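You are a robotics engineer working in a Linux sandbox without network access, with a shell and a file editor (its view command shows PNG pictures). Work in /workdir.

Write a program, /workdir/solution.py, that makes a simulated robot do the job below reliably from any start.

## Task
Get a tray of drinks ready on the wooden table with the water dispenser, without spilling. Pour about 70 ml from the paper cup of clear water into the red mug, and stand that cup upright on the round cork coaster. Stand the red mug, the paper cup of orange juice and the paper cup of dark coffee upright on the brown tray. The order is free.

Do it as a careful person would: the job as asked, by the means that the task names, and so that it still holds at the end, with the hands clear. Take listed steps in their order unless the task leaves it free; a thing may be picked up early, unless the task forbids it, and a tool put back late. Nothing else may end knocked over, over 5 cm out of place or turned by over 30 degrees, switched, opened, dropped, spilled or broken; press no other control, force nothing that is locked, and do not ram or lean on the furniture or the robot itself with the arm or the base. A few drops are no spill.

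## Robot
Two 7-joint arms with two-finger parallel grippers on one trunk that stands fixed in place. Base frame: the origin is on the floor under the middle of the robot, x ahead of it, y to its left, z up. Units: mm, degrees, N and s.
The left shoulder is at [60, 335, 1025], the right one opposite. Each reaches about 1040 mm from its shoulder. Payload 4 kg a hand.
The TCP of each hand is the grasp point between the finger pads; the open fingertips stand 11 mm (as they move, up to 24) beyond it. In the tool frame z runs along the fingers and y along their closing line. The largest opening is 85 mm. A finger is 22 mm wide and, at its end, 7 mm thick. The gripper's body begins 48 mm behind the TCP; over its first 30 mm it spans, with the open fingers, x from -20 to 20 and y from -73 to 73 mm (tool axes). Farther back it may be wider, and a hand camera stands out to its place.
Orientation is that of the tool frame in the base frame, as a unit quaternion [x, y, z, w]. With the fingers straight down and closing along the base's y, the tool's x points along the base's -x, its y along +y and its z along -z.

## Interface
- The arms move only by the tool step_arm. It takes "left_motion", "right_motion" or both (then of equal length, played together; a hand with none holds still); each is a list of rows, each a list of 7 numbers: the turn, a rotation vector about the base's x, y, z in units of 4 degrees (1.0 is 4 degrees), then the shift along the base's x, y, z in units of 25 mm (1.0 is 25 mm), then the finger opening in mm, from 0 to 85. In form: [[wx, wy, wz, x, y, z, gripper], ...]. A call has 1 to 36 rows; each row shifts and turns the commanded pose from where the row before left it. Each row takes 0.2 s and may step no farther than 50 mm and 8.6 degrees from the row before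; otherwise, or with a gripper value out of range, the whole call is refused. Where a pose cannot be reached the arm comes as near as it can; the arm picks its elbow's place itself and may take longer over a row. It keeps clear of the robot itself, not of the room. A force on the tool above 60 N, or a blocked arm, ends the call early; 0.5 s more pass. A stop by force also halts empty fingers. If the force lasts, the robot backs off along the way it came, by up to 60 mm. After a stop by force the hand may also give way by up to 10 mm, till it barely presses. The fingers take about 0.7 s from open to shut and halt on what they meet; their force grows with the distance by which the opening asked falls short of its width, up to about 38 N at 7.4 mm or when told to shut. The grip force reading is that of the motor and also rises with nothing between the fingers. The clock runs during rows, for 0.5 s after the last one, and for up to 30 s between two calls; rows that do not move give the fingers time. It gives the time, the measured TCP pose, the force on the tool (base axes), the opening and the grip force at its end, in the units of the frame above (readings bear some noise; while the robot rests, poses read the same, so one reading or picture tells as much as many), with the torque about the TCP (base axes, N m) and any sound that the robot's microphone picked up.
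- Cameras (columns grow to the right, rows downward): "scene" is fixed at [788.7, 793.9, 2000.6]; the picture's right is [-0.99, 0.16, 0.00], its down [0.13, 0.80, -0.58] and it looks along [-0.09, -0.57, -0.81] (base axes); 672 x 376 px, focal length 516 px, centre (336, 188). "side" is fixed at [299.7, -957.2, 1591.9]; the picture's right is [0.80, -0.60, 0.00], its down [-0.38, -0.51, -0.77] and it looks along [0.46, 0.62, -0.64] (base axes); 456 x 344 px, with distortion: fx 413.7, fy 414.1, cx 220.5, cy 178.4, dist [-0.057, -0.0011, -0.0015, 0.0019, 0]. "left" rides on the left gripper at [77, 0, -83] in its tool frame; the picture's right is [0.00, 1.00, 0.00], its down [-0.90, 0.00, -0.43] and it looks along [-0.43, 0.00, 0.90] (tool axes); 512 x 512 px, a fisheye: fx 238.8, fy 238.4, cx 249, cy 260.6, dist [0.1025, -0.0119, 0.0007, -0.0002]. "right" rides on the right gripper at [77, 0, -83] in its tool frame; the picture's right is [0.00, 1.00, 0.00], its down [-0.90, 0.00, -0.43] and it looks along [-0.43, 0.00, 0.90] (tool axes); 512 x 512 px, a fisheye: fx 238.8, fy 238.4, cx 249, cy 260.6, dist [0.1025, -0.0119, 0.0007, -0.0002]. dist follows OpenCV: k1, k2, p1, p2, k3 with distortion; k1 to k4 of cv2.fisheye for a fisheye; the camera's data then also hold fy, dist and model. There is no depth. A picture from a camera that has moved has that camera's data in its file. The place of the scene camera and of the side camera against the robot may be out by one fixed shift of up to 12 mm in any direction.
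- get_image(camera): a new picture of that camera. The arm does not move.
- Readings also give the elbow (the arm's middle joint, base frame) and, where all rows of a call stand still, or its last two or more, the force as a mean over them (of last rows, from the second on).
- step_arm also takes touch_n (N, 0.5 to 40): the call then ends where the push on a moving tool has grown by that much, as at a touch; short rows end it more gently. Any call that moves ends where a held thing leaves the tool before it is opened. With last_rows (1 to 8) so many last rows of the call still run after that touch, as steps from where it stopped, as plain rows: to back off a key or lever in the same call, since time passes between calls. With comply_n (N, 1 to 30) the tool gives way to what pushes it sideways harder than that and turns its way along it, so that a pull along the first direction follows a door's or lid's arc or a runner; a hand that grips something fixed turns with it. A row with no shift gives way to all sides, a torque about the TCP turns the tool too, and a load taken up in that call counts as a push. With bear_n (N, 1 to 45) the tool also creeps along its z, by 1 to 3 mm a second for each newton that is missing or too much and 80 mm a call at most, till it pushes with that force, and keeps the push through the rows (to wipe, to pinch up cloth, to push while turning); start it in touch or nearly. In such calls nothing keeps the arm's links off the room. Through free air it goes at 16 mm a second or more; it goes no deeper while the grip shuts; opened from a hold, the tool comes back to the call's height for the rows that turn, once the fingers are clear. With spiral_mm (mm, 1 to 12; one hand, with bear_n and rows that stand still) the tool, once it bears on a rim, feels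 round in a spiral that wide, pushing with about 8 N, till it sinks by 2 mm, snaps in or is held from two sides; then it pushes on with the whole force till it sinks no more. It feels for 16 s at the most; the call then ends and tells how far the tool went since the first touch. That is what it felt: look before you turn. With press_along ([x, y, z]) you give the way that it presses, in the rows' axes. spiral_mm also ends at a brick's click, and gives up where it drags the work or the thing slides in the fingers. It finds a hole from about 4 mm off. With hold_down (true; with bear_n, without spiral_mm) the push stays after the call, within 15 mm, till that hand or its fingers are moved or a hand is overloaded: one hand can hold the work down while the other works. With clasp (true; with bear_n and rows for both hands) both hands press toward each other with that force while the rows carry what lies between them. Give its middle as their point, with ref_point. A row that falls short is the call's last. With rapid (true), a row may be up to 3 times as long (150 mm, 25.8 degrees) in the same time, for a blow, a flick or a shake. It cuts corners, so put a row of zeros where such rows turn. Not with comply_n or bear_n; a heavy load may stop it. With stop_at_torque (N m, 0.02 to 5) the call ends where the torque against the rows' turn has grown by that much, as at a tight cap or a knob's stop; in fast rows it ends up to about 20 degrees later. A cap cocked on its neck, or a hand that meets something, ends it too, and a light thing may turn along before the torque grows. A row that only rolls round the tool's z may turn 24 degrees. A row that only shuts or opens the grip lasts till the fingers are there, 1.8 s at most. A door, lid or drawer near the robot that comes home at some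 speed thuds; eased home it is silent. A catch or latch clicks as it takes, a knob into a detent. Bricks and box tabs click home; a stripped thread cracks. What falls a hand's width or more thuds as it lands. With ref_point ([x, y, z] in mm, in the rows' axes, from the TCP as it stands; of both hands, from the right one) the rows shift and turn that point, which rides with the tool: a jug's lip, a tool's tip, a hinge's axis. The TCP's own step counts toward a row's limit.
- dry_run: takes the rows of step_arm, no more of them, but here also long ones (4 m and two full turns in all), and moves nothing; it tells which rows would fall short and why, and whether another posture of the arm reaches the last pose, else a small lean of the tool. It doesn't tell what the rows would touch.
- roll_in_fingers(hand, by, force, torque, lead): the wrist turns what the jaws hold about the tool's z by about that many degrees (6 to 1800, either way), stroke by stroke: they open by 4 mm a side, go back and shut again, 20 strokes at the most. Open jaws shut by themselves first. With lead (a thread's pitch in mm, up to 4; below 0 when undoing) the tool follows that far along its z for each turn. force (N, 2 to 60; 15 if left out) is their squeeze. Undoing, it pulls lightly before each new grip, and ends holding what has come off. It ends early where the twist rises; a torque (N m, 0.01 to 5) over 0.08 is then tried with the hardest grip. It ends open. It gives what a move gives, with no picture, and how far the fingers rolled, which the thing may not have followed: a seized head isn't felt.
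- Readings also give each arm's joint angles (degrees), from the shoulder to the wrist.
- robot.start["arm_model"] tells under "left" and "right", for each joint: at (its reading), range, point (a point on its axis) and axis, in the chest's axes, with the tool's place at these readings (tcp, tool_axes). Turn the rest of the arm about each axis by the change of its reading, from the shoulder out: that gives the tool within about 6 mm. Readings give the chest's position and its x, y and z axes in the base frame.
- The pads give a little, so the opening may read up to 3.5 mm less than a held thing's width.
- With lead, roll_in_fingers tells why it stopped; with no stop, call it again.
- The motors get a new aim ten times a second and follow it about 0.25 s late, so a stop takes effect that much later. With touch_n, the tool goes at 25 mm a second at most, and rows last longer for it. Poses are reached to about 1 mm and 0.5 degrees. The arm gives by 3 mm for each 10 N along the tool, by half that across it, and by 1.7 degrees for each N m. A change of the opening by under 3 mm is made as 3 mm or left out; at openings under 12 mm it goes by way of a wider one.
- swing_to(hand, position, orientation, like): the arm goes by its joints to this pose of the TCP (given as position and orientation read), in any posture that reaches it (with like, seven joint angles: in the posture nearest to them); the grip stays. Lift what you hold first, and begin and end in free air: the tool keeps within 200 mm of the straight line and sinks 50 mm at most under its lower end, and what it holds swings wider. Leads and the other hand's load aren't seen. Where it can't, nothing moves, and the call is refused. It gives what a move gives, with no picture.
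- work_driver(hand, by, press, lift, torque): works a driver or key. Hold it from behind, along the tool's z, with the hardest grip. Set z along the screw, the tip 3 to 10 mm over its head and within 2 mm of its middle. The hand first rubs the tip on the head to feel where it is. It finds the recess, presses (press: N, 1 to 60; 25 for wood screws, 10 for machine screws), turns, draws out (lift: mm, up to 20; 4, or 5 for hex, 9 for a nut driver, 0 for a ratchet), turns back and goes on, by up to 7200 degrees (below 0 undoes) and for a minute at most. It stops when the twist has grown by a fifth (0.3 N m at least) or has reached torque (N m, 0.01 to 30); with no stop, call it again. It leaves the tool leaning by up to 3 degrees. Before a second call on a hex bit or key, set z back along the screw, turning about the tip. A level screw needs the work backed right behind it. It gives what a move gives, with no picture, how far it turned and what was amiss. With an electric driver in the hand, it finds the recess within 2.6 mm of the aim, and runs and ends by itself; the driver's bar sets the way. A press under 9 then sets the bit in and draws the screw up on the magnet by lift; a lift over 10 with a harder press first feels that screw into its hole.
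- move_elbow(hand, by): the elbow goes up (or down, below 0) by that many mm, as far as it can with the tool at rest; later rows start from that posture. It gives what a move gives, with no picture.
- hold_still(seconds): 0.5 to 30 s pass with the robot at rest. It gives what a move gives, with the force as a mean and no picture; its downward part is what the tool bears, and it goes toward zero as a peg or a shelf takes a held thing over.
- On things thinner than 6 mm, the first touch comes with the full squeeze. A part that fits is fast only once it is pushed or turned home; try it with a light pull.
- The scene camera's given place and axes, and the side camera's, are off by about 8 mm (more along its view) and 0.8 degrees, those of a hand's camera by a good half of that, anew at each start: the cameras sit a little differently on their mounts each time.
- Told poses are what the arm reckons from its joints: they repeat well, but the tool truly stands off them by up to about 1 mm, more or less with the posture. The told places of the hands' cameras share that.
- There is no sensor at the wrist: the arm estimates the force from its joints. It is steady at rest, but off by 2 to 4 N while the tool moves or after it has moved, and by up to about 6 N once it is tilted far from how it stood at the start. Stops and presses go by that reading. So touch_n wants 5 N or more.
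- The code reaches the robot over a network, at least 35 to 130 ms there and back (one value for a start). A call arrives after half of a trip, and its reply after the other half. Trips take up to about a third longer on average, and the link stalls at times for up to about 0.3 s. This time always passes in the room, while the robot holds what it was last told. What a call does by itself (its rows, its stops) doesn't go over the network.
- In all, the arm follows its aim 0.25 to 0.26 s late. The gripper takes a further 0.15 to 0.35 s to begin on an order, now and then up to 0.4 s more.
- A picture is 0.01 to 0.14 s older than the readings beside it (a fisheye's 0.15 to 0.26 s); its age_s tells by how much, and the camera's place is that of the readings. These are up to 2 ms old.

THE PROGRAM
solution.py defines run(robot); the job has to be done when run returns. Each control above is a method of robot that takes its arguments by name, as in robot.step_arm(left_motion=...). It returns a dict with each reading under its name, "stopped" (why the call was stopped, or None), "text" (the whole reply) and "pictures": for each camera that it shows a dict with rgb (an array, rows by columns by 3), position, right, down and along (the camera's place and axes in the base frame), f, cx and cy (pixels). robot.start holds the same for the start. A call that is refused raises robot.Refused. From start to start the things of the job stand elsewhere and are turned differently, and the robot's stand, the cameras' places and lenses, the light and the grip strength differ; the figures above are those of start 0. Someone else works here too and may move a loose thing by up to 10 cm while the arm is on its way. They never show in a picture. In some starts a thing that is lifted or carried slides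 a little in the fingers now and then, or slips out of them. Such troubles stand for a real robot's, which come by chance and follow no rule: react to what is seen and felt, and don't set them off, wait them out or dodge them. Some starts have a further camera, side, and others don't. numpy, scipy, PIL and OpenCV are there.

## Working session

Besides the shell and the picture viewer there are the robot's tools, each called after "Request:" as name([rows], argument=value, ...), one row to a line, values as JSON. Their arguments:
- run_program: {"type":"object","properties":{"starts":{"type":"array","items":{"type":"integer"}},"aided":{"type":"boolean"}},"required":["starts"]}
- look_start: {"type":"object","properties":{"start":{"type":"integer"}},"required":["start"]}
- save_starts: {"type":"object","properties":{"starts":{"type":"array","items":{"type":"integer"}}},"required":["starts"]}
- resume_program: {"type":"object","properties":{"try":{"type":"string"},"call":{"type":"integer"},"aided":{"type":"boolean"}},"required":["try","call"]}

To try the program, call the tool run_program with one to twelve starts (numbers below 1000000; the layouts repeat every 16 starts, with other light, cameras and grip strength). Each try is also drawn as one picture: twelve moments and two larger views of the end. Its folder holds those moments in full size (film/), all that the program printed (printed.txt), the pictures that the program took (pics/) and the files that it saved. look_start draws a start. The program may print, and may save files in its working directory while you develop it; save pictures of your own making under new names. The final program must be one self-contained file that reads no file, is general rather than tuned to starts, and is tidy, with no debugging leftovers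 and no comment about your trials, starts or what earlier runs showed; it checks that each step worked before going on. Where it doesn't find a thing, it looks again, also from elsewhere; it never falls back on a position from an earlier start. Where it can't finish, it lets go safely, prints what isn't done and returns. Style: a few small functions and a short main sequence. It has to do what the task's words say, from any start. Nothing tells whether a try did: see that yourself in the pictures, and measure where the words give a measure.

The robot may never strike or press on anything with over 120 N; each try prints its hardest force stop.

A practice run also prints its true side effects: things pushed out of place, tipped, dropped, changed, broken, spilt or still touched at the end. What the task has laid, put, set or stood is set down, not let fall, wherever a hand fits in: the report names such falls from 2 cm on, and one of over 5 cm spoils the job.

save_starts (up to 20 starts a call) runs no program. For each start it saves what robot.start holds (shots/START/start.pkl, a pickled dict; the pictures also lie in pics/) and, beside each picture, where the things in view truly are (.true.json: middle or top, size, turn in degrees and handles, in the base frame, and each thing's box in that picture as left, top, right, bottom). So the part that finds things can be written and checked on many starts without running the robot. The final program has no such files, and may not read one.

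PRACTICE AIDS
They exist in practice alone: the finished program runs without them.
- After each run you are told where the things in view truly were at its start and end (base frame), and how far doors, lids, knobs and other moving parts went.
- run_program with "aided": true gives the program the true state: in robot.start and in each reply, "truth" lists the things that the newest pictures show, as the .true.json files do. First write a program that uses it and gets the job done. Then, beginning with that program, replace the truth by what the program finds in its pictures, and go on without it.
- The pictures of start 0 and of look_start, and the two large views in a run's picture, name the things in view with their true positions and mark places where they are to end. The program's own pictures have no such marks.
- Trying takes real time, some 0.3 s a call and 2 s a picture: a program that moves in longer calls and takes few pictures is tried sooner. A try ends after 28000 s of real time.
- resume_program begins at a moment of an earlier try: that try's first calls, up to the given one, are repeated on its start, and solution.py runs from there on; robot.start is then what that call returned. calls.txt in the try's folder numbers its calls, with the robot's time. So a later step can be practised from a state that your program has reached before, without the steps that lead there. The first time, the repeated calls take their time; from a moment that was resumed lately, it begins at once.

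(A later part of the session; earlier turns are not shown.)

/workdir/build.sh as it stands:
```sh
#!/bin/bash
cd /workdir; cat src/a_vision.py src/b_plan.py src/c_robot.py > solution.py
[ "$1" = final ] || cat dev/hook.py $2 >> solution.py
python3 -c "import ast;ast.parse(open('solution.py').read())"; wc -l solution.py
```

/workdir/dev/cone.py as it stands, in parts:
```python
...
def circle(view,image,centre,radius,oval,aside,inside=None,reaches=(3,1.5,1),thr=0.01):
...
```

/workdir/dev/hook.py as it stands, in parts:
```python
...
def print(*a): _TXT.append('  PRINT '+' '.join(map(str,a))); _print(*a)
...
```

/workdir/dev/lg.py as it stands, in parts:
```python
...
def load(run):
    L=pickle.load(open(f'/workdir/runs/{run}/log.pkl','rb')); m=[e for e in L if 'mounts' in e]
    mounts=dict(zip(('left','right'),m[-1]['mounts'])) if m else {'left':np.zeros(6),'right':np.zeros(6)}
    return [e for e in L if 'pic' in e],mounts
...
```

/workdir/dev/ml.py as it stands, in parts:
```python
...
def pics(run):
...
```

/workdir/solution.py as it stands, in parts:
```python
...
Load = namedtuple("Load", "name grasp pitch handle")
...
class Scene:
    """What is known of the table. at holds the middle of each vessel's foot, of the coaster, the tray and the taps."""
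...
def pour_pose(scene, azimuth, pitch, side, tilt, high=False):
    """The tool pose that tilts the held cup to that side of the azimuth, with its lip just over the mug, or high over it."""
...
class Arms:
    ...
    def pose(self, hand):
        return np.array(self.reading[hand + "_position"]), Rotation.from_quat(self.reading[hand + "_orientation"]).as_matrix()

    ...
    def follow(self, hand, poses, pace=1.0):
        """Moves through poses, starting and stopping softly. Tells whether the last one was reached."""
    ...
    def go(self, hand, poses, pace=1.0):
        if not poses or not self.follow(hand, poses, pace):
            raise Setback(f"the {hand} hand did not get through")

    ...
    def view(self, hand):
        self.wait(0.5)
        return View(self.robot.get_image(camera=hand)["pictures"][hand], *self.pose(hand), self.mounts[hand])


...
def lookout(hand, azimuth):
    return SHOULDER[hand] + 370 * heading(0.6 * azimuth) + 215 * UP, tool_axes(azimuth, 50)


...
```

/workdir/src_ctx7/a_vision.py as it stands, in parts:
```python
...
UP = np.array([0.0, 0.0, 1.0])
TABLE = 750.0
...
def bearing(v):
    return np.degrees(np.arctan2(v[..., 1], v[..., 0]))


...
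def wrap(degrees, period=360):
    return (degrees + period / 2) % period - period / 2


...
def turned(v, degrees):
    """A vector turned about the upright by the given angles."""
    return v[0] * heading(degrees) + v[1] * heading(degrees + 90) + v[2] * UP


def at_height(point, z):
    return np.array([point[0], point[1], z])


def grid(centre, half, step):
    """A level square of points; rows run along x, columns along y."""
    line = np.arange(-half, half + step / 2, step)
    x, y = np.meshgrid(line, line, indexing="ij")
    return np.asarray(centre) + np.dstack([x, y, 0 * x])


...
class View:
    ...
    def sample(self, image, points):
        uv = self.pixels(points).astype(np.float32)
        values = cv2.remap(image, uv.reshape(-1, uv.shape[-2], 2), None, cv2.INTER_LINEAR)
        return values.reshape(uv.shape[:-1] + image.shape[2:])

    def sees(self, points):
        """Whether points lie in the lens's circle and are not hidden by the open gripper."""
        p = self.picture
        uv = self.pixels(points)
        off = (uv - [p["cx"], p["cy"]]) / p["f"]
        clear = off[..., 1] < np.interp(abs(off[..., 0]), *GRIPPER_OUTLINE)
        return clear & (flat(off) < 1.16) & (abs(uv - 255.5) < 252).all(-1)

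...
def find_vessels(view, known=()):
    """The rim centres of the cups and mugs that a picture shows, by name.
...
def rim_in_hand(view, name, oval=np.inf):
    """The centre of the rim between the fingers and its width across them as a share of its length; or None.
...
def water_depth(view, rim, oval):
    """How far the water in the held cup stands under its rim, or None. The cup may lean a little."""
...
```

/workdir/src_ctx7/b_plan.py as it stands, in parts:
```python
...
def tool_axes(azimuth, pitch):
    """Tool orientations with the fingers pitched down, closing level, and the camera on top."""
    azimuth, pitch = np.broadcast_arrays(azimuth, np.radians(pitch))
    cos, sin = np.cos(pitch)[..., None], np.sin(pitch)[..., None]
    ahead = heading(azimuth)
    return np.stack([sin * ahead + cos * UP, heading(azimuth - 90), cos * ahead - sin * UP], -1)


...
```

```bash
cd /workdir; python3 dev/ml.py 057; python3 - <<'E'
import glob,cv2,numpy as np
tiles=[]
for d in sorted(glob.glob('runs/057_start*')):
    fs=sorted(glob.glob(d+'/film/*.png')); a,b=cv2.imread(fs[0]),cv2.imread(fs[-1])
    h,w=a.shape[:2]; c=lambda x:cv2.resize(np.clip(x[:,int(.05*w):int(.72*w)]*1.35,0,255).astype(np.uint8),(300,250),interpolation=cv2.INTER_AREA)
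    t=np.hstack([c(a),c(b)]); cv2.putText(t,d.split('start')[1],(4,16),0,.55,(0,255,255),2); tiles.append(t)
cv2.imwrite('dev/ends_057.png',np.vstack([np.hstack(tiles[i:i+3]) for i in range(0,12,3)]))
E
cmp solution.py runs/057_start1118/solution.py && echo "solution.py is the file tested"; grep -nE "open\(|pickle|truth|dev hook" solution.py; grep -l "left the tool" runs/05[67]*/calls.txt | wc -l; head -c 300 runs/057_start1118/calls.txt
```

```text
057_start1118 70(0.94) 68(1.00) | Poured 69 ml of 70 ml.
057_start1119 70(1.00) 69(0.98) 68(1.00) | Poured 69 ml of 70 ml.
057_start1120 61(0.99) 62(0.98) 59(1.00) | Poured 65 ml of 70 ml.
057_start1121 65(0.97) 64(0.97) 67(0.96) | Poured 66 ml of 70 ml.
057_start2310 66(1.00) 66(1.00) | Poured 69 ml of 70 ml.
057_start2316 72(0.98) 75(1.00) 76(0.99) 75(1.00) | Poured 75 ml of 70 ml.
057_start2317 69(0.99) 68(1.00) 66(0.99) | Poured 69 ml of 70 ml.
057_start2322 69(0.97) 64(0.98) | Poured 68 ml of 70 ml.
057_start47005 69(1.00) 70(1.00) 67(0.98) | Poured 70 ml of 70 ml.
057_start47018 66(1.00) 65(1.00) 64(1.00) | Poured 67 ml of 70 ml.
057_start90214 73(0.96) 74(0.98) 68(0.98) | Poured 72 ml of 70 ml.
057_start90215 71(1.00) 70(1.00) 69(1.00) | Poured 66 ml of 70 ml.
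solution.py is the file tested
0
1 3.0 s step_arm
2 12.4 s swing_to
3 14.8 s step_arm
4 23.2 s swing_to
5 24.2 s step_arm
6 25.3 s hold_still
7 25.4 s get_image
8 27.8 s step_arm
9 28.9 s hold_still
10 28.9 s get_image
11 33.3 s step_arm
12 36.8 s swing_to
13 37.9 s step_arm
14 39.0 s hold_still
15 39.0 s get_image
16 41.5 s step_a
```

View /workdir/dev/ends_057.png

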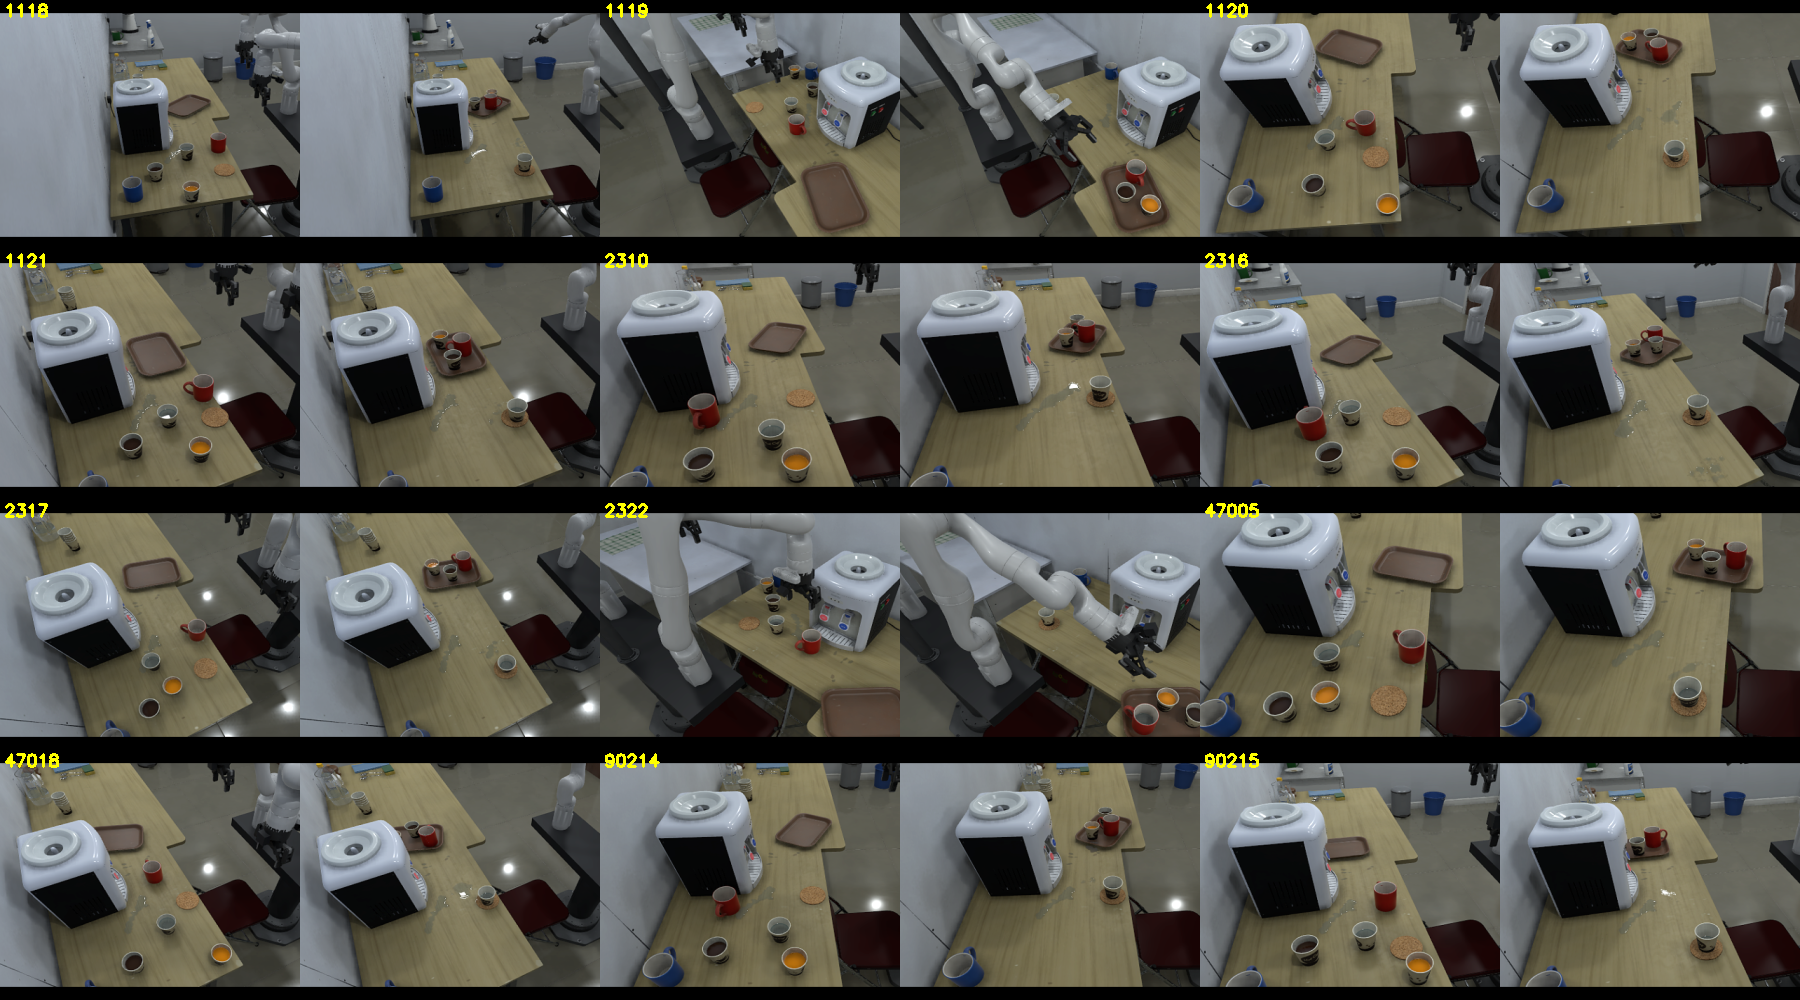

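```bash
cd /workdir && python3 - <<'E'
import glob,cv2,numpy as np
# centre of patch in montage tile coords (x within tile 0..300, y 0..250)
P={'057_start2310':(175,135),'057_start2316':(123,218),'057_start2317':(190,130),'057_start47018':(263,130),'057_start90215':(168,128),'057_start1120':(165,110)}
rows=[]
for d,(x,y) in P.items():
    fs=sorted(glob.glob('runs/'+d+'/film/*.png')); X=int(32+x*429/300); Y=int(y*1.6); row=[]
    for f in [fs[i] for i in (0,4,5,6,7,8,9,10,11)]:
        a=cv2.copyMakeBorder(cv2.imread(f),60,60,60,60,0)[Y+10:Y+110,X+10:X+110]
        t=cv2.resize(np.clip(a*1.4,0,255).astype(np.uint8),(200,200),interpolation=cv2.INTER_CUBIC); cv2.putText(t,d[9:]+' '+f.split('_')[-1][:-4],(3,14),0,.45,(0,255,255),1); row.append(t)
    rows.append(np.hstack(row))
cv2.imwrite('dev/wet_057.png',np.vstack(rows))
E
```

```text
(no output)
```

View /workdir/dev/wet_057.png

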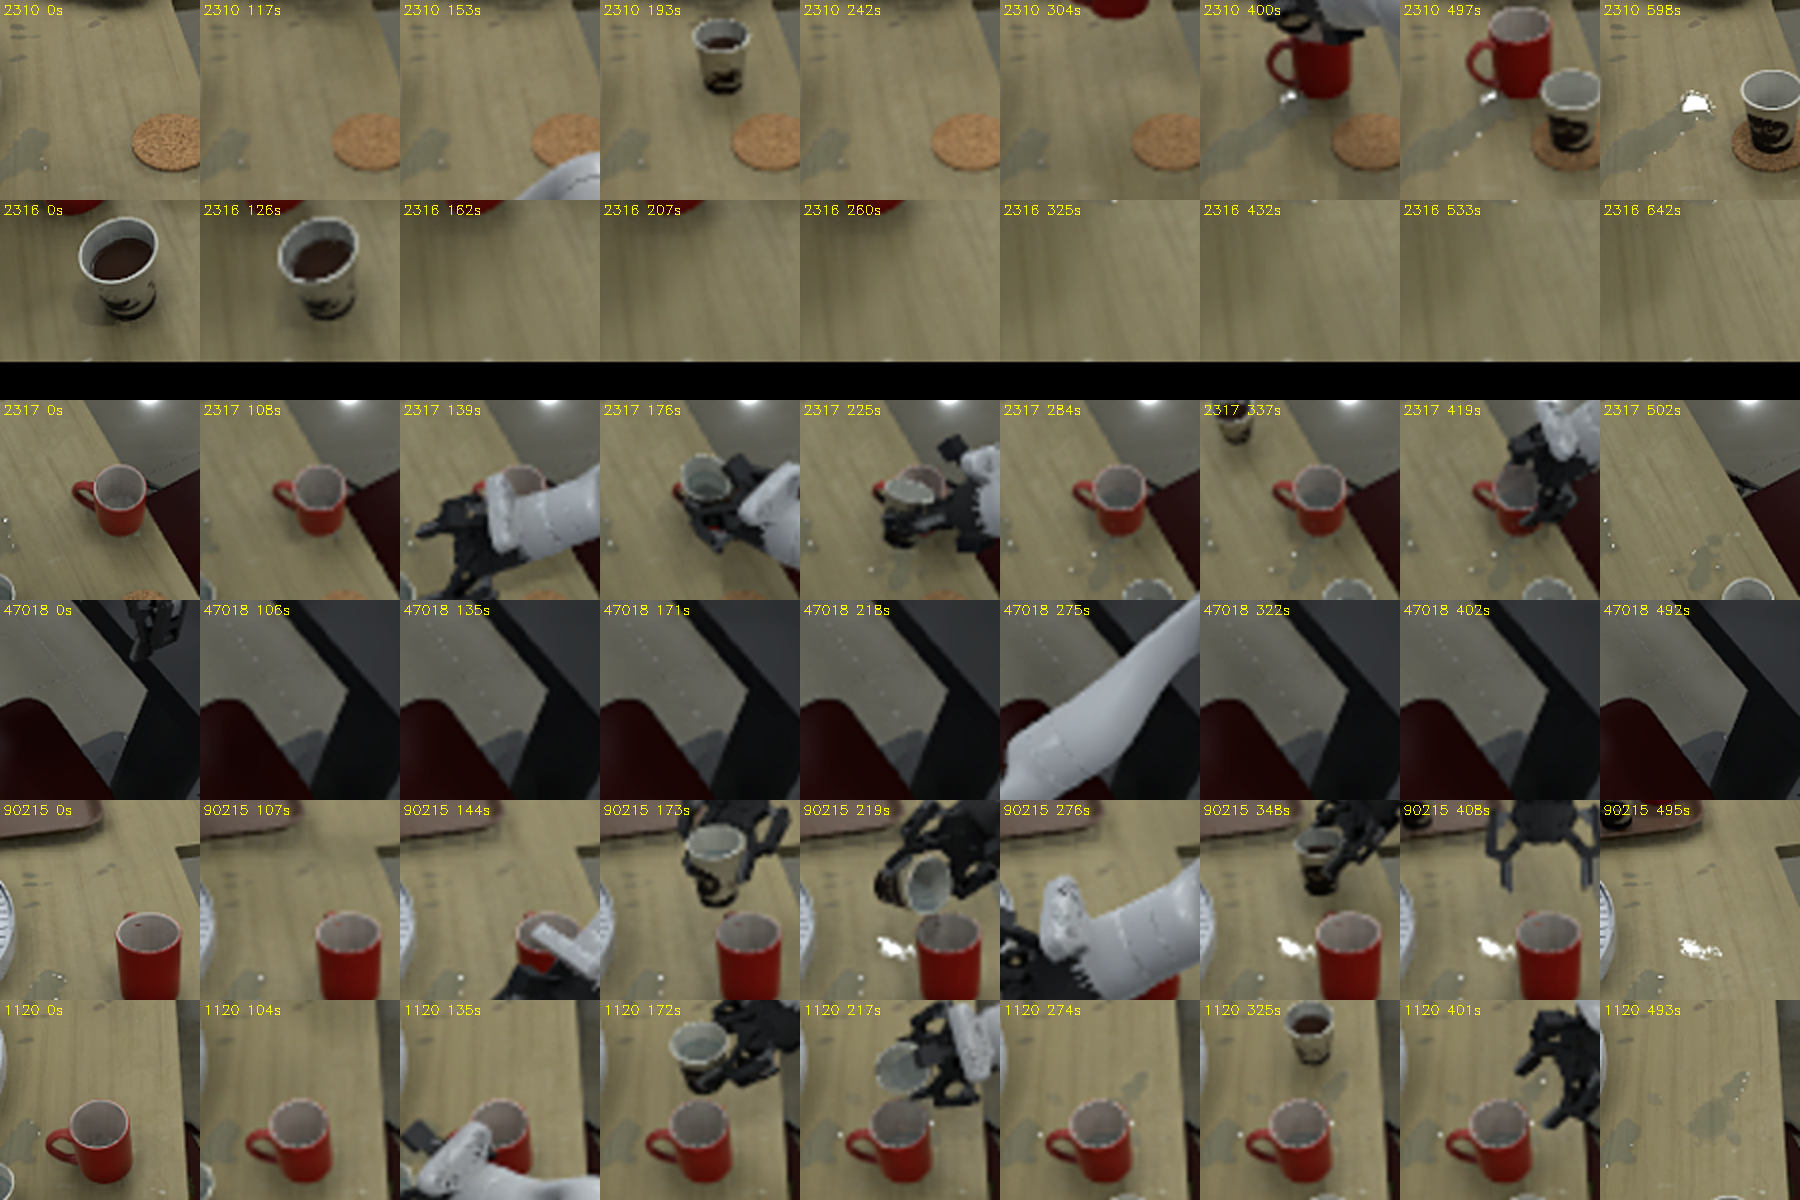

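```bash
cd /workdir; cat dev/ml.py; ls runs/057_start2310/pics | head -8; ls runs/057_start2310/pics | tail -8; cat runs/057_start2310/pics/$(ls runs/057_start2310/pics | grep json | tail -1) | head -c 700
```

```text
"""water in the mug, from a run's saved pics (no log needed): ml.py RUNPREFIX [v]"""
import sys,json; sys.path[:0]=['dev']
from cone import *
def pics(run):
    mounts={'left':np.zeros(6),'right':np.zeros(6)}; out=[]
    for f in sorted(glob.glob(run+'/pics/*.png')):
        n,h=os.path.basename(f)[:-4].split('_')
        if h not in mounts or int(n)==0: continue
        p=json.load(open(f[:-4]+'.json')); p['rgb']=cv2.imread(f)[:,:,::-1]
        C=np.column_stack([p['right'],p['down'],p['along']]); a=np.array([-0.43,0,0.90]); a/=np.linalg.norm(a)
        T=np.column_stack([[0,1,0],np.cross(a,[0,1,0]),a]); R=Rotation.from_matrix(C@T.T).as_matrix()
        v=View(p,np.array(p['position'])-R@[77,0,-83],R,mounts[h]); v.n=int(n); out.append(v)
    calibrate(out[:5],list(mounts.values())); return out
def level(v):
    c=v.tcp+turned(GRASPS['mug'],v.azimuth)
    if abs(v.axes[2,1])>.02 or abs(c[2]-847)>5: return
    f=rim_in_hand(v,'mug')
    if not f or abs(f[0][2]-847)>8 or f[1]<.96: return
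    rim=f[0]
    inside=lambda p: flat(v.eye+(p-v.eye)*(rim[2]-v.eye[2])/(p[...,2:]-v.eye[2])-rim)<32
    img=cv2.GaussianBlur(v.colour[...,2]-v.colour[...,1],(0,0),.7); hs=np.arange(50,84,.5); ring=heading(np.arange(0,360,4))
    pts=lambda dr: rim+(34.5+dr)*ring-hs[:,None,None]*UP
    sc=(np.clip(v.sample(img,pts(-1))-v.sample(img,pts(1)),-.03,.1)*inside(pts(0))).mean(1); h=hs[sc.argmax()]
    r=circle(v,img,rim-h*UP,34.5,1,v.axes[:,1],inside,(2.5,1.5,1.5),0.005)
    if not r: return
    D=v.eye[2]-rim[2]; h=(D+h)*34.5/r[1]-D
    a=bearing(rim-v.eye)+np.linspace(-180,180,240); im=v.sample(v.picture['rgb'],rim+34.5*heading(a)[None]-np.arange(50,95,.25)[:,None,None]*UP)
    im=(255*(im/255)**.7*1.3).clip(0,255).astype(np.uint8)[:,:,::-1].copy(); im[int((h-50)*4)%180,::12]=(0,255,255); im[int((68.8-50)*4),6::12]=(0,0,255)
    return h,r[2],im
if __name__=='__main__':
    tiles=[]
    for run in sorted(sum((glob.glob('runs/%s*'%p) for p in sys.argv[1:]),[])):
        V=pics(run); L=[l for l in map(level,V[-22:]) if l and l[1]>.8]
        print(run[5:],' '.join('%.0f(%.2f)'%(3.739*(87.5-h),s) for h,s,_ in L),'|',open(run+'/printed.txt').read().strip().replace('\n',' / ')[-200:])
        if L: cv2.putText(L[-1][2],run[5:],(3,12),0,.4,(0,255,255)); tiles.append(L[-1][2])
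    tiles+=[tiles[0]*0]*(-len(tiles)%5); cv2.imwrite('dev/v.png',np.vstack([np.hstack(tiles[i:i+5]) for i in range(0,len(tiles),5)]))
000_left.json
000_left.png
000_right.json
000_right.png
000_scene.json
000_scene.png
000_side.json
000_side.png
423_left.json
423_left.png
428_right.json
428_right.png
432_right.json
432_right.png
435_right.json
435_right.png
{"position": [372.9, -542.2, 1353.5], "right": [-0.8158, -0.5784, -0.0032], "down": [-0.5596, 0.7908, -0.2479], "along": [0.1459, -0.2004, -0.9688], "f": 238.8, "cx": 249.0, "cy": 260.6, "fy": 238.4, "dist": [0.1025, -0.0119, 0.0007, -0.0002], "model": "fisheye", "age_s": 0.2}
```

```bash
cd /workdir && cat > dev/wet.py <<'E'
"""table top before/after, rectified from overview pictures: wet.py RUNPREFIX.."""
import sys; sys.path[:0]=['dev']
from ml import *
def ortho(V,G):
    acc=np.zeros(G.shape); W=np.zeros(G.shape[:2])
    ims=[]
    for v in V:
        s=v.sees(G); d=np.linalg.norm(G-v.eye,axis=-1); ims.append((np.where(s,1/d,0),v.sample(v.picture['rgb'].astype(np.float32),G)))
    w=np.array([i[0] for i in ims]); best=w.mean((1,2)).argmax(); return ims[best][1],best
def site(V):
    # pour site: where the mug was seen last before the first tilted picture
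    k=next(i for i,v in enumerate(V) if abs(v.axes[2,1])>.05)
    for v in V[k::-1]:
        f=abs(v.axes[2,1])<.05 and find_vessels(v)
        if f and 'mug' in f: return f['mug'],[v for v in V if abs(v.axes[2,1])>.05]
if __name__=='__main__':
    tiles=[]
    for run in sorted(sum((glob.glob('runs/%s*'%p) for p in sys.argv[1:]),[])):
        V=pics(run); m,T=site(V); G=grid(at_height(m,TABLE),150,1.5)[::-1,::-1].copy()
        b,k=ortho(V[-5:],G); a,_=ortho([V[k]],G)
        t=np.hstack([a,b]); t=np.clip((t/np.median(t[...,1])-.45)*230,0,255).astype(np.uint8)[:,:,::-1].copy()
        down=-T[0].axes@tool_axes(0,30).T@UP; az=T[0].azimuth
        cv2.circle(t,(301,100),26,(0,0,255),1)
        cv2.putText(t,'%s n%d'%(run[5:].replace('start',''),len(T)//3),(3,12),0,.45,(0,255,255)); tiles.append(t)
    tiles+=[tiles[0]*0]*(-len(tiles)%4); cv2.imwrite('dev/v.png',np.vstack([np.hstack(tiles[i:i+4]) for i in range(0,len(tiles),4)]))
E
python3 dev/wet.py 056 057
```

```text
(no output)
```

View /workdir/dev/v.png

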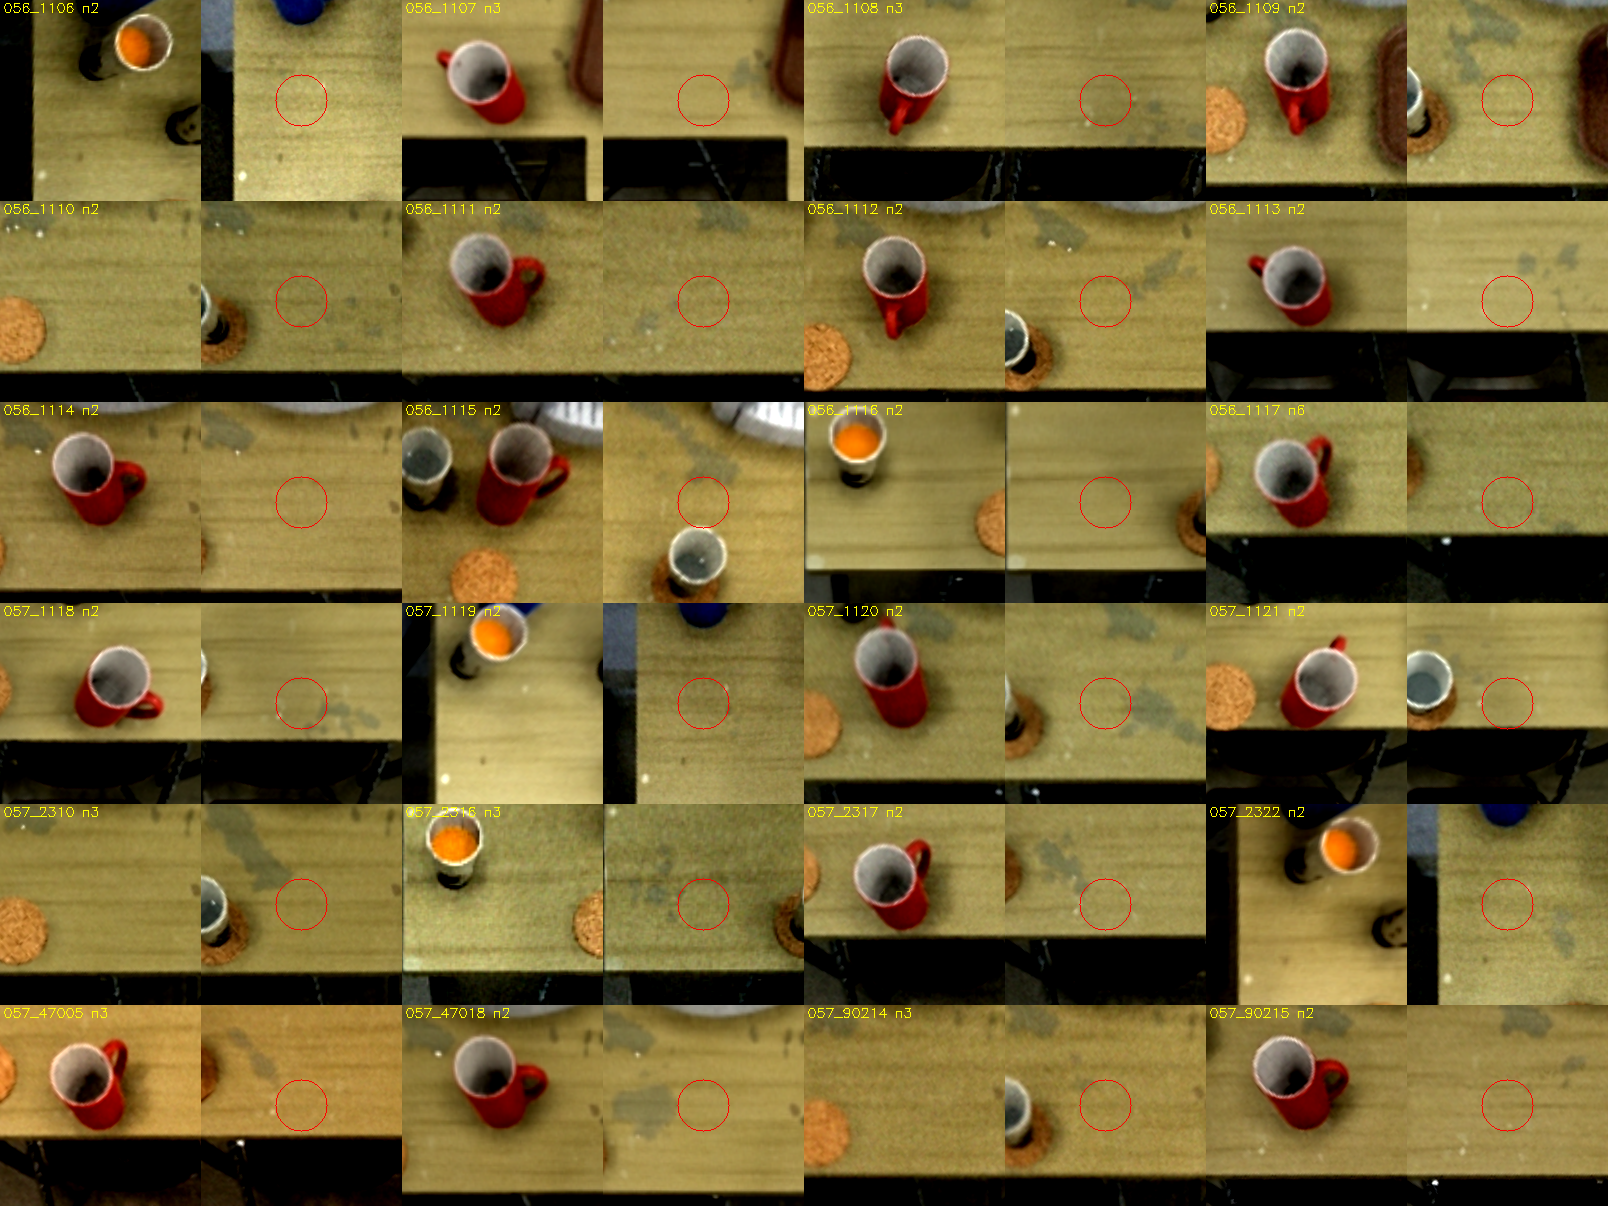

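```bash
cd /workdir && cat > dev/wet2.py <<'E'
import sys; sys.path[:0]=['dev']
from wet import *
RANK=dict(zip('47018 2310 1120 1109 1115 2317 1112 47005'.split(),'L'*8)); RANK.update(zip('1107 1108 1113 1118 2316 2322 1111 1110 90215'.split(),'m'*9))
out=[]
for run in sorted(sum((glob.glob('runs/%s*'%p) for p in sys.argv[1:]),[])):
    V=pics(run); k=next(i for i,v in enumerate(V) if abs(v.axes[2,1])>.05); m,T=site(V); D=[]
    for v in V[max(k-6,0):k+len(T)*2+4]:
        if abs(v.axes[2,1])>.05: D.append('/'); continue
        f=rim_in_hand(v,'water'); d=f and water_depth(v,*f)
        if d:
            g=turned(f[0]-v.tcp,-v.azimuth); D.append('%.0f'%d); G=g
    p=[v for v in V[:k] if True][-1]; pitch=round(np.degrees(np.arctan2(-p.axes[2,2],p.axes[2,0])))
    up=T[0].axes@tool_axes(0,pitch).T@UP; side=wrap(bearing(up)-bearing(T[0].axes[:,2]))
    out.append((RANK.get(run.split('start')[1],'-'),run[14:],'p%d side~%d dry%.0f'%(pitch,side,np.degrees(np.arccos(up[2]))),' '.join(D).replace('/ / /','|'),G.round()))
for o in sorted(out,key=lambda o:'Lm-'.index(o[0])): print(*o)
E
python3 dev/wet2.py 056 057
```

```text
L 1109 p30 side~-86 dry31 28 28 28 28 28 28 | 48 48 | 53 53 56 54 53 53 51 [ 61.   0. -33.]
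L 1112 p30 side~81 dry26 23 23 23 23 23 24 | 43 43 | 48 47 48 47 47 47 44 [ 41.  -0. -10.]
L 1115 p30 side~-86 dry32 29 29 29 29 29 29 | 48 48 | 54 54 53 53 53 53 51 [ 55.   1. -23.]
L 1120 p30 side~85 dry31 27 27 27 27 27 27 | 45 45 | 51 51 51 51 50 50 48 [ 57.   1. -28.]
L 2310 p30 side~-83 dry27 24 24 24 24 24 25 | 44 44 | 48 48 | 50 50 50 50 49 50 48 39 [ 13.  -0. -14.]
L 2317 p30 side~-89 dry36 33 32 33 33 33 33 | 53 52 | 61 60 60 60 60 60 55 [ 49.   0. -19.]
L 47005 p30 side~-87 dry33 29 29 29 29 29 30 | 49 49 | 53 53 | 58 57 56 56 56 56 56 56 46 [ 8. -0. -3.]
L 47018 p30 side~-82 dry27 23 23 23 23 23 24 | 42 42 | 48 48 48 48 48 48 46 [ 61.   1. -28.]
m 1107 p30 side~82 dry27 23 23 23 23 23 24 | 44 44 | 47 47 | 50 50 50 50 50 49 47 [ 55.   0. -26.]
m 1108 p30 side~87 dry33 29 29 29 29 29 29 | 51 51 | 56 56 | 60 59 60 60 60 59 57 50 [ 21.  -0. -27.]
m 1110 p30 side~86 dry32 28 28 28 28 28 29 | 46 46 | 55 55 55 55 55 55 55 [ 66.  -1. -35.]
m 1111 p30 side~-85 dry30 26 26 26 26 26 26 | 44 44 | 53 52 52 52 53 52 52 48 [ 41.   2. -10.]
m 1113 p30 side~84 dry29 25 25 25 25 25 25 | 44 44 | 52 52 52 52 51 51 51 [ 64.  -0. -34.]
m 1118 p30 side~82 dry27 24 24 24 24 24 24 | 44 43 | 49 49 49 49 49 49 47 [ 56.  -0. -26.]
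m 2316 p30 side~-83 dry27 24 24 24 24 24 24 | 45 45 | 48 47 | 52 52 53 52 52 51 50 30 38 [ 6. -1.  2.]
m 2322 p30 side~81 dry26 23 23 23 23 23 23 | 42 42 | 48 48 48 48 48 47 47 [ 64.   0. -34.]
m 90215 p30 side~87 dry33 30 30 30 30 30 30 | 49 49 | 56 56 56 56 55 55 54 [ 54.   1. -24.]
- 1106 p30 side~-89 dry36 33 33 33 33 33 33 | 51 51 | 60 60 60 60 60 60 60 [ 65.   0. -35.]
- 1114 p30 side~-89 dry36 32 33 33 33 33 33 | 51 51 | 59 59 59 59 59 59 57 [ 56.  -1. -26.]
- 1116 p30 side~87 dry33 30 30 30 30 30 29 | 48 48 | 57 57 57 56 56 56 56 [ 65.  -0. -34.]
- 1117 p30 side~85 dry31 27 27 27 27 27 27 | 48 47 / / 52 51 | 51 51 | 51 51 | 51 51 | 51 51 | 53 53 54 54 53 53 48 39 52 52 [ 1.  0. 21.]
- 1119 p30 side~90 dry36 34 34 34 34 34 34 | 52 52 | 62 62 61 62 62 62 61 [ 65.   1. -34.]
- 1121 p30 side~-82 dry27 24 24 24 24 24 25 | 51 50 | 51 50 51 51 51 50 [10.  0. 31.]
- 90214 p30 side~-88 dry35 31 31 31 31 31 31 | 50 50 | 56 56 | 60 60 61 61 60 60 60 30 [ 12.   1. -14.]
```

```bash
cd /workdir && python3 - <<'E'
import sys; sys.path[:0]=['dev']
from wet import *
run='runs/057_start47018'; V=pics(run); k=next(i for i,v in enumerate(V) if abs(v.axes[2,1])>.05); m,T=site(V)
print('mug',m.round(1),[ (v.n,v.tcp.round(),round(v.azimuth)) for v in V[k-2:k+3]]); print([x.round(2).tolist() for x in (V[0].mount,V[3].mount)])
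L=open(run+'/calls.txt').read().split('\n'); print(' | '.join(L[V[k].n-12:V[k].n+22]))
E
```

```text
mug [ 729.1 -204.9  845. ] [(123, array([775.,  80., 920.]), 30), (127, array([522.,  -4., 990.]), 10), (133, array([ 714., -142.,  940.]), -23), (136, array([ 714., -141.,  887.]), -23), (142, array([ 714., -141.,  886.]), -22)]
[[-3.47, -0.63, -1.71, -0.6, -1.0, -0.1], [-2.94, -1.79, 2.8, -0.25, 0.06, -0.03]]
122 198.4 s get_image | 123 199.9 s hold_still | 124 200.0 s get_image | 125 203.1 s step_arm | 126 204.2 s hold_still | 127 204.3 s get_image | 128 206.1 s step_arm | 129 207.2 s hold_still | 130 207.4 s get_image | 131 212.6 s step_arm | 132 216.2 s hold_still | 133 218.4 s step_arm | 134 219.5 s hold_still | 135 219.7 s get_image | 136 222.9 s step_arm | 137 224.5 s hold_still | 138 225.6 s hold_still | 139 225.7 s get_image | 140 227.3 s hold_still | 141 227.4 s get_image | 142 227.9 s dry_run | 143 231.6 s step_arm | 144 232.7 s hold_still | 145 232.8 s get_image | 146 233.2 s dry_run | 147 236.5 s step_arm | 148 237.6 s hold_still | 149 237.7 s get_image | 150 240.2 s step_arm | 151 241.3 s hold_still | 152 241.4 s get_image | 153 243.2 s step_arm | 154 244.3 s hold_still | 155 244.4 s get_image
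```

```bash
cd /workdir && cat > dev/e_stop.py <<'E'
class _Done(Exception): pass
def tip(arms,scene,hand,*args):
    d=dict(scene.__dict__); d['load']=tuple(d['load']); d['failed_jobs']=[]
    _pk.dump((d,arms.mounts,arms.opening,hand,args),open('state.pkl','wb')); print('STATE',hand,np.round(args,1),scene.first_depth,arms.robot.n); raise _Done()
_run0=_run
def _run(robot):
    try: _run0(robot)
    except _Done: pass
E
./build.sh dev dev/e_stop.py
```

```text
1359 solution.py
```

Request:
run_program(starts=[47018,1120], aided=true)

```text
start 47018: the program ran to its end; ended at 176 s after 107 calls; force stops 0; side effects: cup is still touched; picture: runs/058_start47018/film.png
truly, at the start (base frame, mm): paper cup middle [783.0, 83.0, 790.0], turned -59.0 degrees; mug middle [732.0, -224.0, 797.0], turned -86.0 degrees; coaster top [653.0, -16.0, 756.0], turned 162.0 degrees; tray top [817.0, -563.0, 754.0], turned -20.0 degrees; paper cup middle [663.0, 290.0, 790.0], turned 136.0 degrees; paper cup middle [947.0, 182.0, 790.0], turned 122.0 degrees
truly, at the end (base frame, mm): paper cup middle [725.0, -156.0, 914.0], turned -109.0 degrees; mug middle [732.0, -224.0, 797.0], turned -86.0 degrees; coaster top [653.0, -16.0, 756.0], turned 162.0 degrees; tray top [817.0, -563.0, 754.0], turned -20.0 degrees; paper cup middle [907.0, -554.0, 794.0], turned 75.0 degrees; paper cup middle [947.0, 182.0, 790.0], turned 122.0 degrees; hot tap lever middle [893.0, -185.0, 913.0], turned to -0.0 degrees (shut 0.0, open 13.0); cold tap lever middle [893.0, -279.0, 913.0], turned to -0.0 degrees (shut 0.0, open 13.0); coaster middle [653.0, -16.0, 753.0], turned 162.0 degrees; drip grille middle [897.0, -232.0, 776.0], turned -90.0 degrees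; drip tray middle [896.0, -232.0, 767.0], turned -90.0 degrees; water dispenser middle [1006.0, -232.0, 933.0], turned -90.0 degrees; dispenser power switch middle [977.0, -375.0, 990.0], turned to -12.0 degrees (shut -12.0, open 12.0); dispenser heat switch middle [1019.0, -375.0, 990.0], turned to -12.0 degrees (shut -12.0, open 12.0)
truly, parts that move: cold tap lever turns from 0 (shut) to 13 (open) degrees: -0 at the start, -0 to -0 on the way, -0 at the end; dispenser power switch turns from -12 (shut) to 12 (open) degrees: -12 at the start, -12 to -12 on the way, -12 at the end; dispenser heat switch turns from -12 (shut) to 12 (open) degrees: -12 at the start, -12 to -12 on the way, -12 at the end; hot tap lever turns from 0 (shut) to 13 (open) degrees: -0 at the start, -0 to -0 on the way, -0 at the end
STATE right [-20.  -65.   26.7  55.5] 23.439256206795164 107

start 1120: the program ran to its end; ended at 178 s after 107 calls; force stops 0; side effects: cup is still touched; picture: runs/058_start1120/film.png
truly, at the start (base frame, mm): paper cup middle [908.0, 17.0, 790.0], turned -60.0 degrees; mug middle [780.0, -55.0, 797.0], turned 4.0 degrees; coaster top [729.0, 84.0, 756.0], turned -154.0 degrees; tray top [844.0, -590.0, 754.0], turned -29.0 degrees; paper cup middle [691.0, 304.0, 790.0], turned -19.0 degrees; paper cup middle [932.0, 214.0, 790.0], turned 147.0 degrees
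truly, at the end (base frame, mm): paper cup middle [750.0, -105.0, 915.0], turned -9.0 degrees; mug middle [780.0, -55.0, 797.0], turned 4.0 degrees; coaster top [729.0, 84.0, 756.0], turned -154.0 degrees; tray top [844.0, -590.0, 754.0], turned -29.0 degrees; paper cup middle [932.0, -599.0, 794.0], turned -89.0 degrees; paper cup middle [932.0, 214.0, 790.0], turned 147.0 degrees; hot tap lever middle [943.0, -185.0, 913.0], turned to -0.0 degrees (shut 0.0, open 13.0); coaster middle [729.0, 84.0, 753.0], turned -154.0 degrees; cold tap lever middle [943.0, -279.0, 913.0], turned to -0.0 degrees (shut 0.0, open 13.0); drip grille middle [947.0, -232.0, 776.0], turned -90.0 degrees; drip tray middle [946.0, -232.0, 767.0], turned -90.0 degrees; water dispenser middle [1056.0, -232.0, 933.0], turned -90.0 degrees; dispenser power switch middle [1027.0, -375.0, 990.0], turned to -12.0 degrees (shut -12.0, open 12.0); dispenser heat switch middle [1069.0, -375.0, 990.0], turned to -12.0 degrees (shut -12.0, open 12.0)
truly, parts that move: cold tap lever turns from 0 (shut) to 13 (open) degrees: -0 at the start, -0 to -0 on the way, -0 at the end; dispenser power switch turns from -12 (shut) to 12 (open) degrees: -12 at the start, -12 to -12 on the way, -12 at the end; dispenser heat switch turns from -12 (shut) to 12 (open) degrees: -12 at the start, -12 to -12 on the way, -12 at the end; hot tap lever turns from 0 (shut) to 13 (open) degrees: -0 at the start, -0 to -0 on the way, -0 at the end
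STATE left [10.  65.  30.4 58. ] 26.607673264336178 107
```

```bash
cd /workdir && cat > dev/mk.py <<'E'
"""mk.py RUN experiment.py 'VARS' -> solution.py with the pickled state of RUN embedded"""
import sys,base64,zlib,subprocess
b=base64.b64encode(zlib.compress(open('runs/%s/state.pkl'%sys.argv[1],'rb').read())).decode()
open('dev/e_tmp.py','w').write('''
import base64 as _b,zlib as _z
def _state(robot):
    d,mounts,opening,hand,args=_pk.loads(_z.decompress(_b.b64decode(%r)))
    arms,scene=Arms(robot),Scene(); scene.__dict__.update(d); scene.load=Load(*d['load']); arms.mounts,arms.opening=mounts,opening
    return arms,scene,hand,args
%s
%s
'''%(b,open(sys.argv[2]).read(),sys.argv[3] if len(sys.argv)>3 else ''))
subprocess.run(['./build.sh','dev','dev/e_tmp.py'])
E
cat > dev/e_watch.py <<'E'
def _run(robot):
    arms,scene,hand,(az,side,dry,tilt)=_state(robot); other='left' if hand=='right' else 'right'
    def swing(end,pace,high=False):
        start=np.degrees(np.arccos(np.clip((arms.pose(hand)[1]@tool_axes(0,scene.load.pitch).T)[2,2],-1,1)))
        return arms.follow(hand,[pour_pose(scene,az,scene.load.pitch,side,t,high) for t in np.linspace(start,end,9)[1:]],pace)
    arms.go(other,[lookout(other,20)]); arms.go(other,[(np.array([770.,-10,930]),tool_axes(-80,25))],.6); arms.go(other,[(np.array([775.,-30,860]),tool_axes(-85,15))],.4)
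    swing(dry,.8); arms.view(other)
    for t in (38,42,46,50,54,58,62):
        swing(t,.4); robot.get_image(camera=other)
    arms.view(other); swing(dry,.6); arms.view(other)
E
python3 dev/mk.py 058_start47018 dev/e_watch.py
```

```text
1369 solution.py
```

Request:
resume_program(try="058_start47018", call=107, aided=true)

```text
start 47018: the program ran to its end; ended at 208 s after 25 calls; force stops 0; side effects: cup is still touched; picture: runs/059_start47018/film.png
truly, at the start (base frame, mm): paper cup middle [783.0, 83.0, 790.0], turned -59.0 degrees; mug middle [732.0, -224.0, 797.0], turned -86.0 degrees; coaster top [653.0, -16.0, 756.0], turned 162.0 degrees; tray top [817.0, -563.0, 754.0], turned -20.0 degrees; paper cup middle [663.0, 290.0, 790.0], turned 136.0 degrees; paper cup middle [947.0, 182.0, 790.0], turned 122.0 degrees
truly, at the end (base frame, mm): paper cup middle [724.0, -142.0, 880.0], turned -111.0 degrees; mug middle [732.0, -224.0, 797.0], turned -86.0 degrees; coaster top [653.0, -16.0, 756.0], turned 162.0 degrees; tray top [817.0, -563.0, 754.0], turned -20.0 degrees; paper cup middle [907.0, -554.0, 794.0], turned 75.0 degrees; paper cup middle [947.0, 182.0, 790.0], turned 122.0 degrees; coaster middle [653.0, -16.0, 753.0], turned 162.0 degrees; hot tap lever middle [893.0, -185.0, 913.0], turned to -0.0 degrees (shut 0.0, open 13.0); cold tap lever middle [893.0, -279.0, 913.0], turned to -0.0 degrees (shut 0.0, open 13.0); drip grille middle [897.0, -232.0, 776.0], turned -90.0 degrees; drip tray middle [896.0, -232.0, 767.0], turned -90.0 degrees; water dispenser middle [1006.0, -232.0, 933.0], turned -90.0 degrees; dispenser power switch middle [977.0, -375.0, 990.0], turned to -12.0 degrees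 (shut -12.0, open 12.0); dispenser heat switch middle [1019.0, -375.0, 990.0], turned to -12.0 degrees (shut -12.0, open 12.0); mug middle [1100.0, 232.0, 797.0], turned -90.0 degrees; folding chair middle [492.0, -59.0, 356.0], turned -90.0 degrees
truly, parts that move: cold tap lever turns from 0 (shut) to 13 (open) degrees: -0 at the start, -0 to -0 on the way, -0 at the end; dispenser power switch turns from -12 (shut) to 12 (open) degrees: -12 at the start, -12 to -12 on the way, -12 at the end; dispenser heat switch turns from -12 (shut) to 12 (open) degrees: -12 at the start, -12 to -12 on the way, -12 at the end; hot tap lever turns from 0 (shut) to 13 (open) degrees: -0 at the start, -0 to -0 on the way, -0 at the end
```

```bash
cd /workdir && python3 - <<'E'
import pickle,cv2,numpy as np
L=[e for e in pickle.load(open('runs/059_start47018/log.pkl','rb')) if 'pic' in e]
T=[]
for e,t in zip(L,'27 38 42 46 50 54 58 62 62b back'.split()):
    im=np.asarray(e['pic']['rgb'])[60:400,130:350,::-1]; im=cv2.resize((255*(im/255.)**.7*1.15).clip(0,255).astype(np.uint8),None,fx=1.5,fy=1.5,interpolation=cv2.INTER_CUBIC); cv2.putText(im,t,(4,18),0,.6,(0,255,255),2); T.append(im)
cv2.imwrite('dev/v.png',np.vstack([np.hstack(T[:5]),np.hstack(T[5:10])]))
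E
```

```text
(no output)
```

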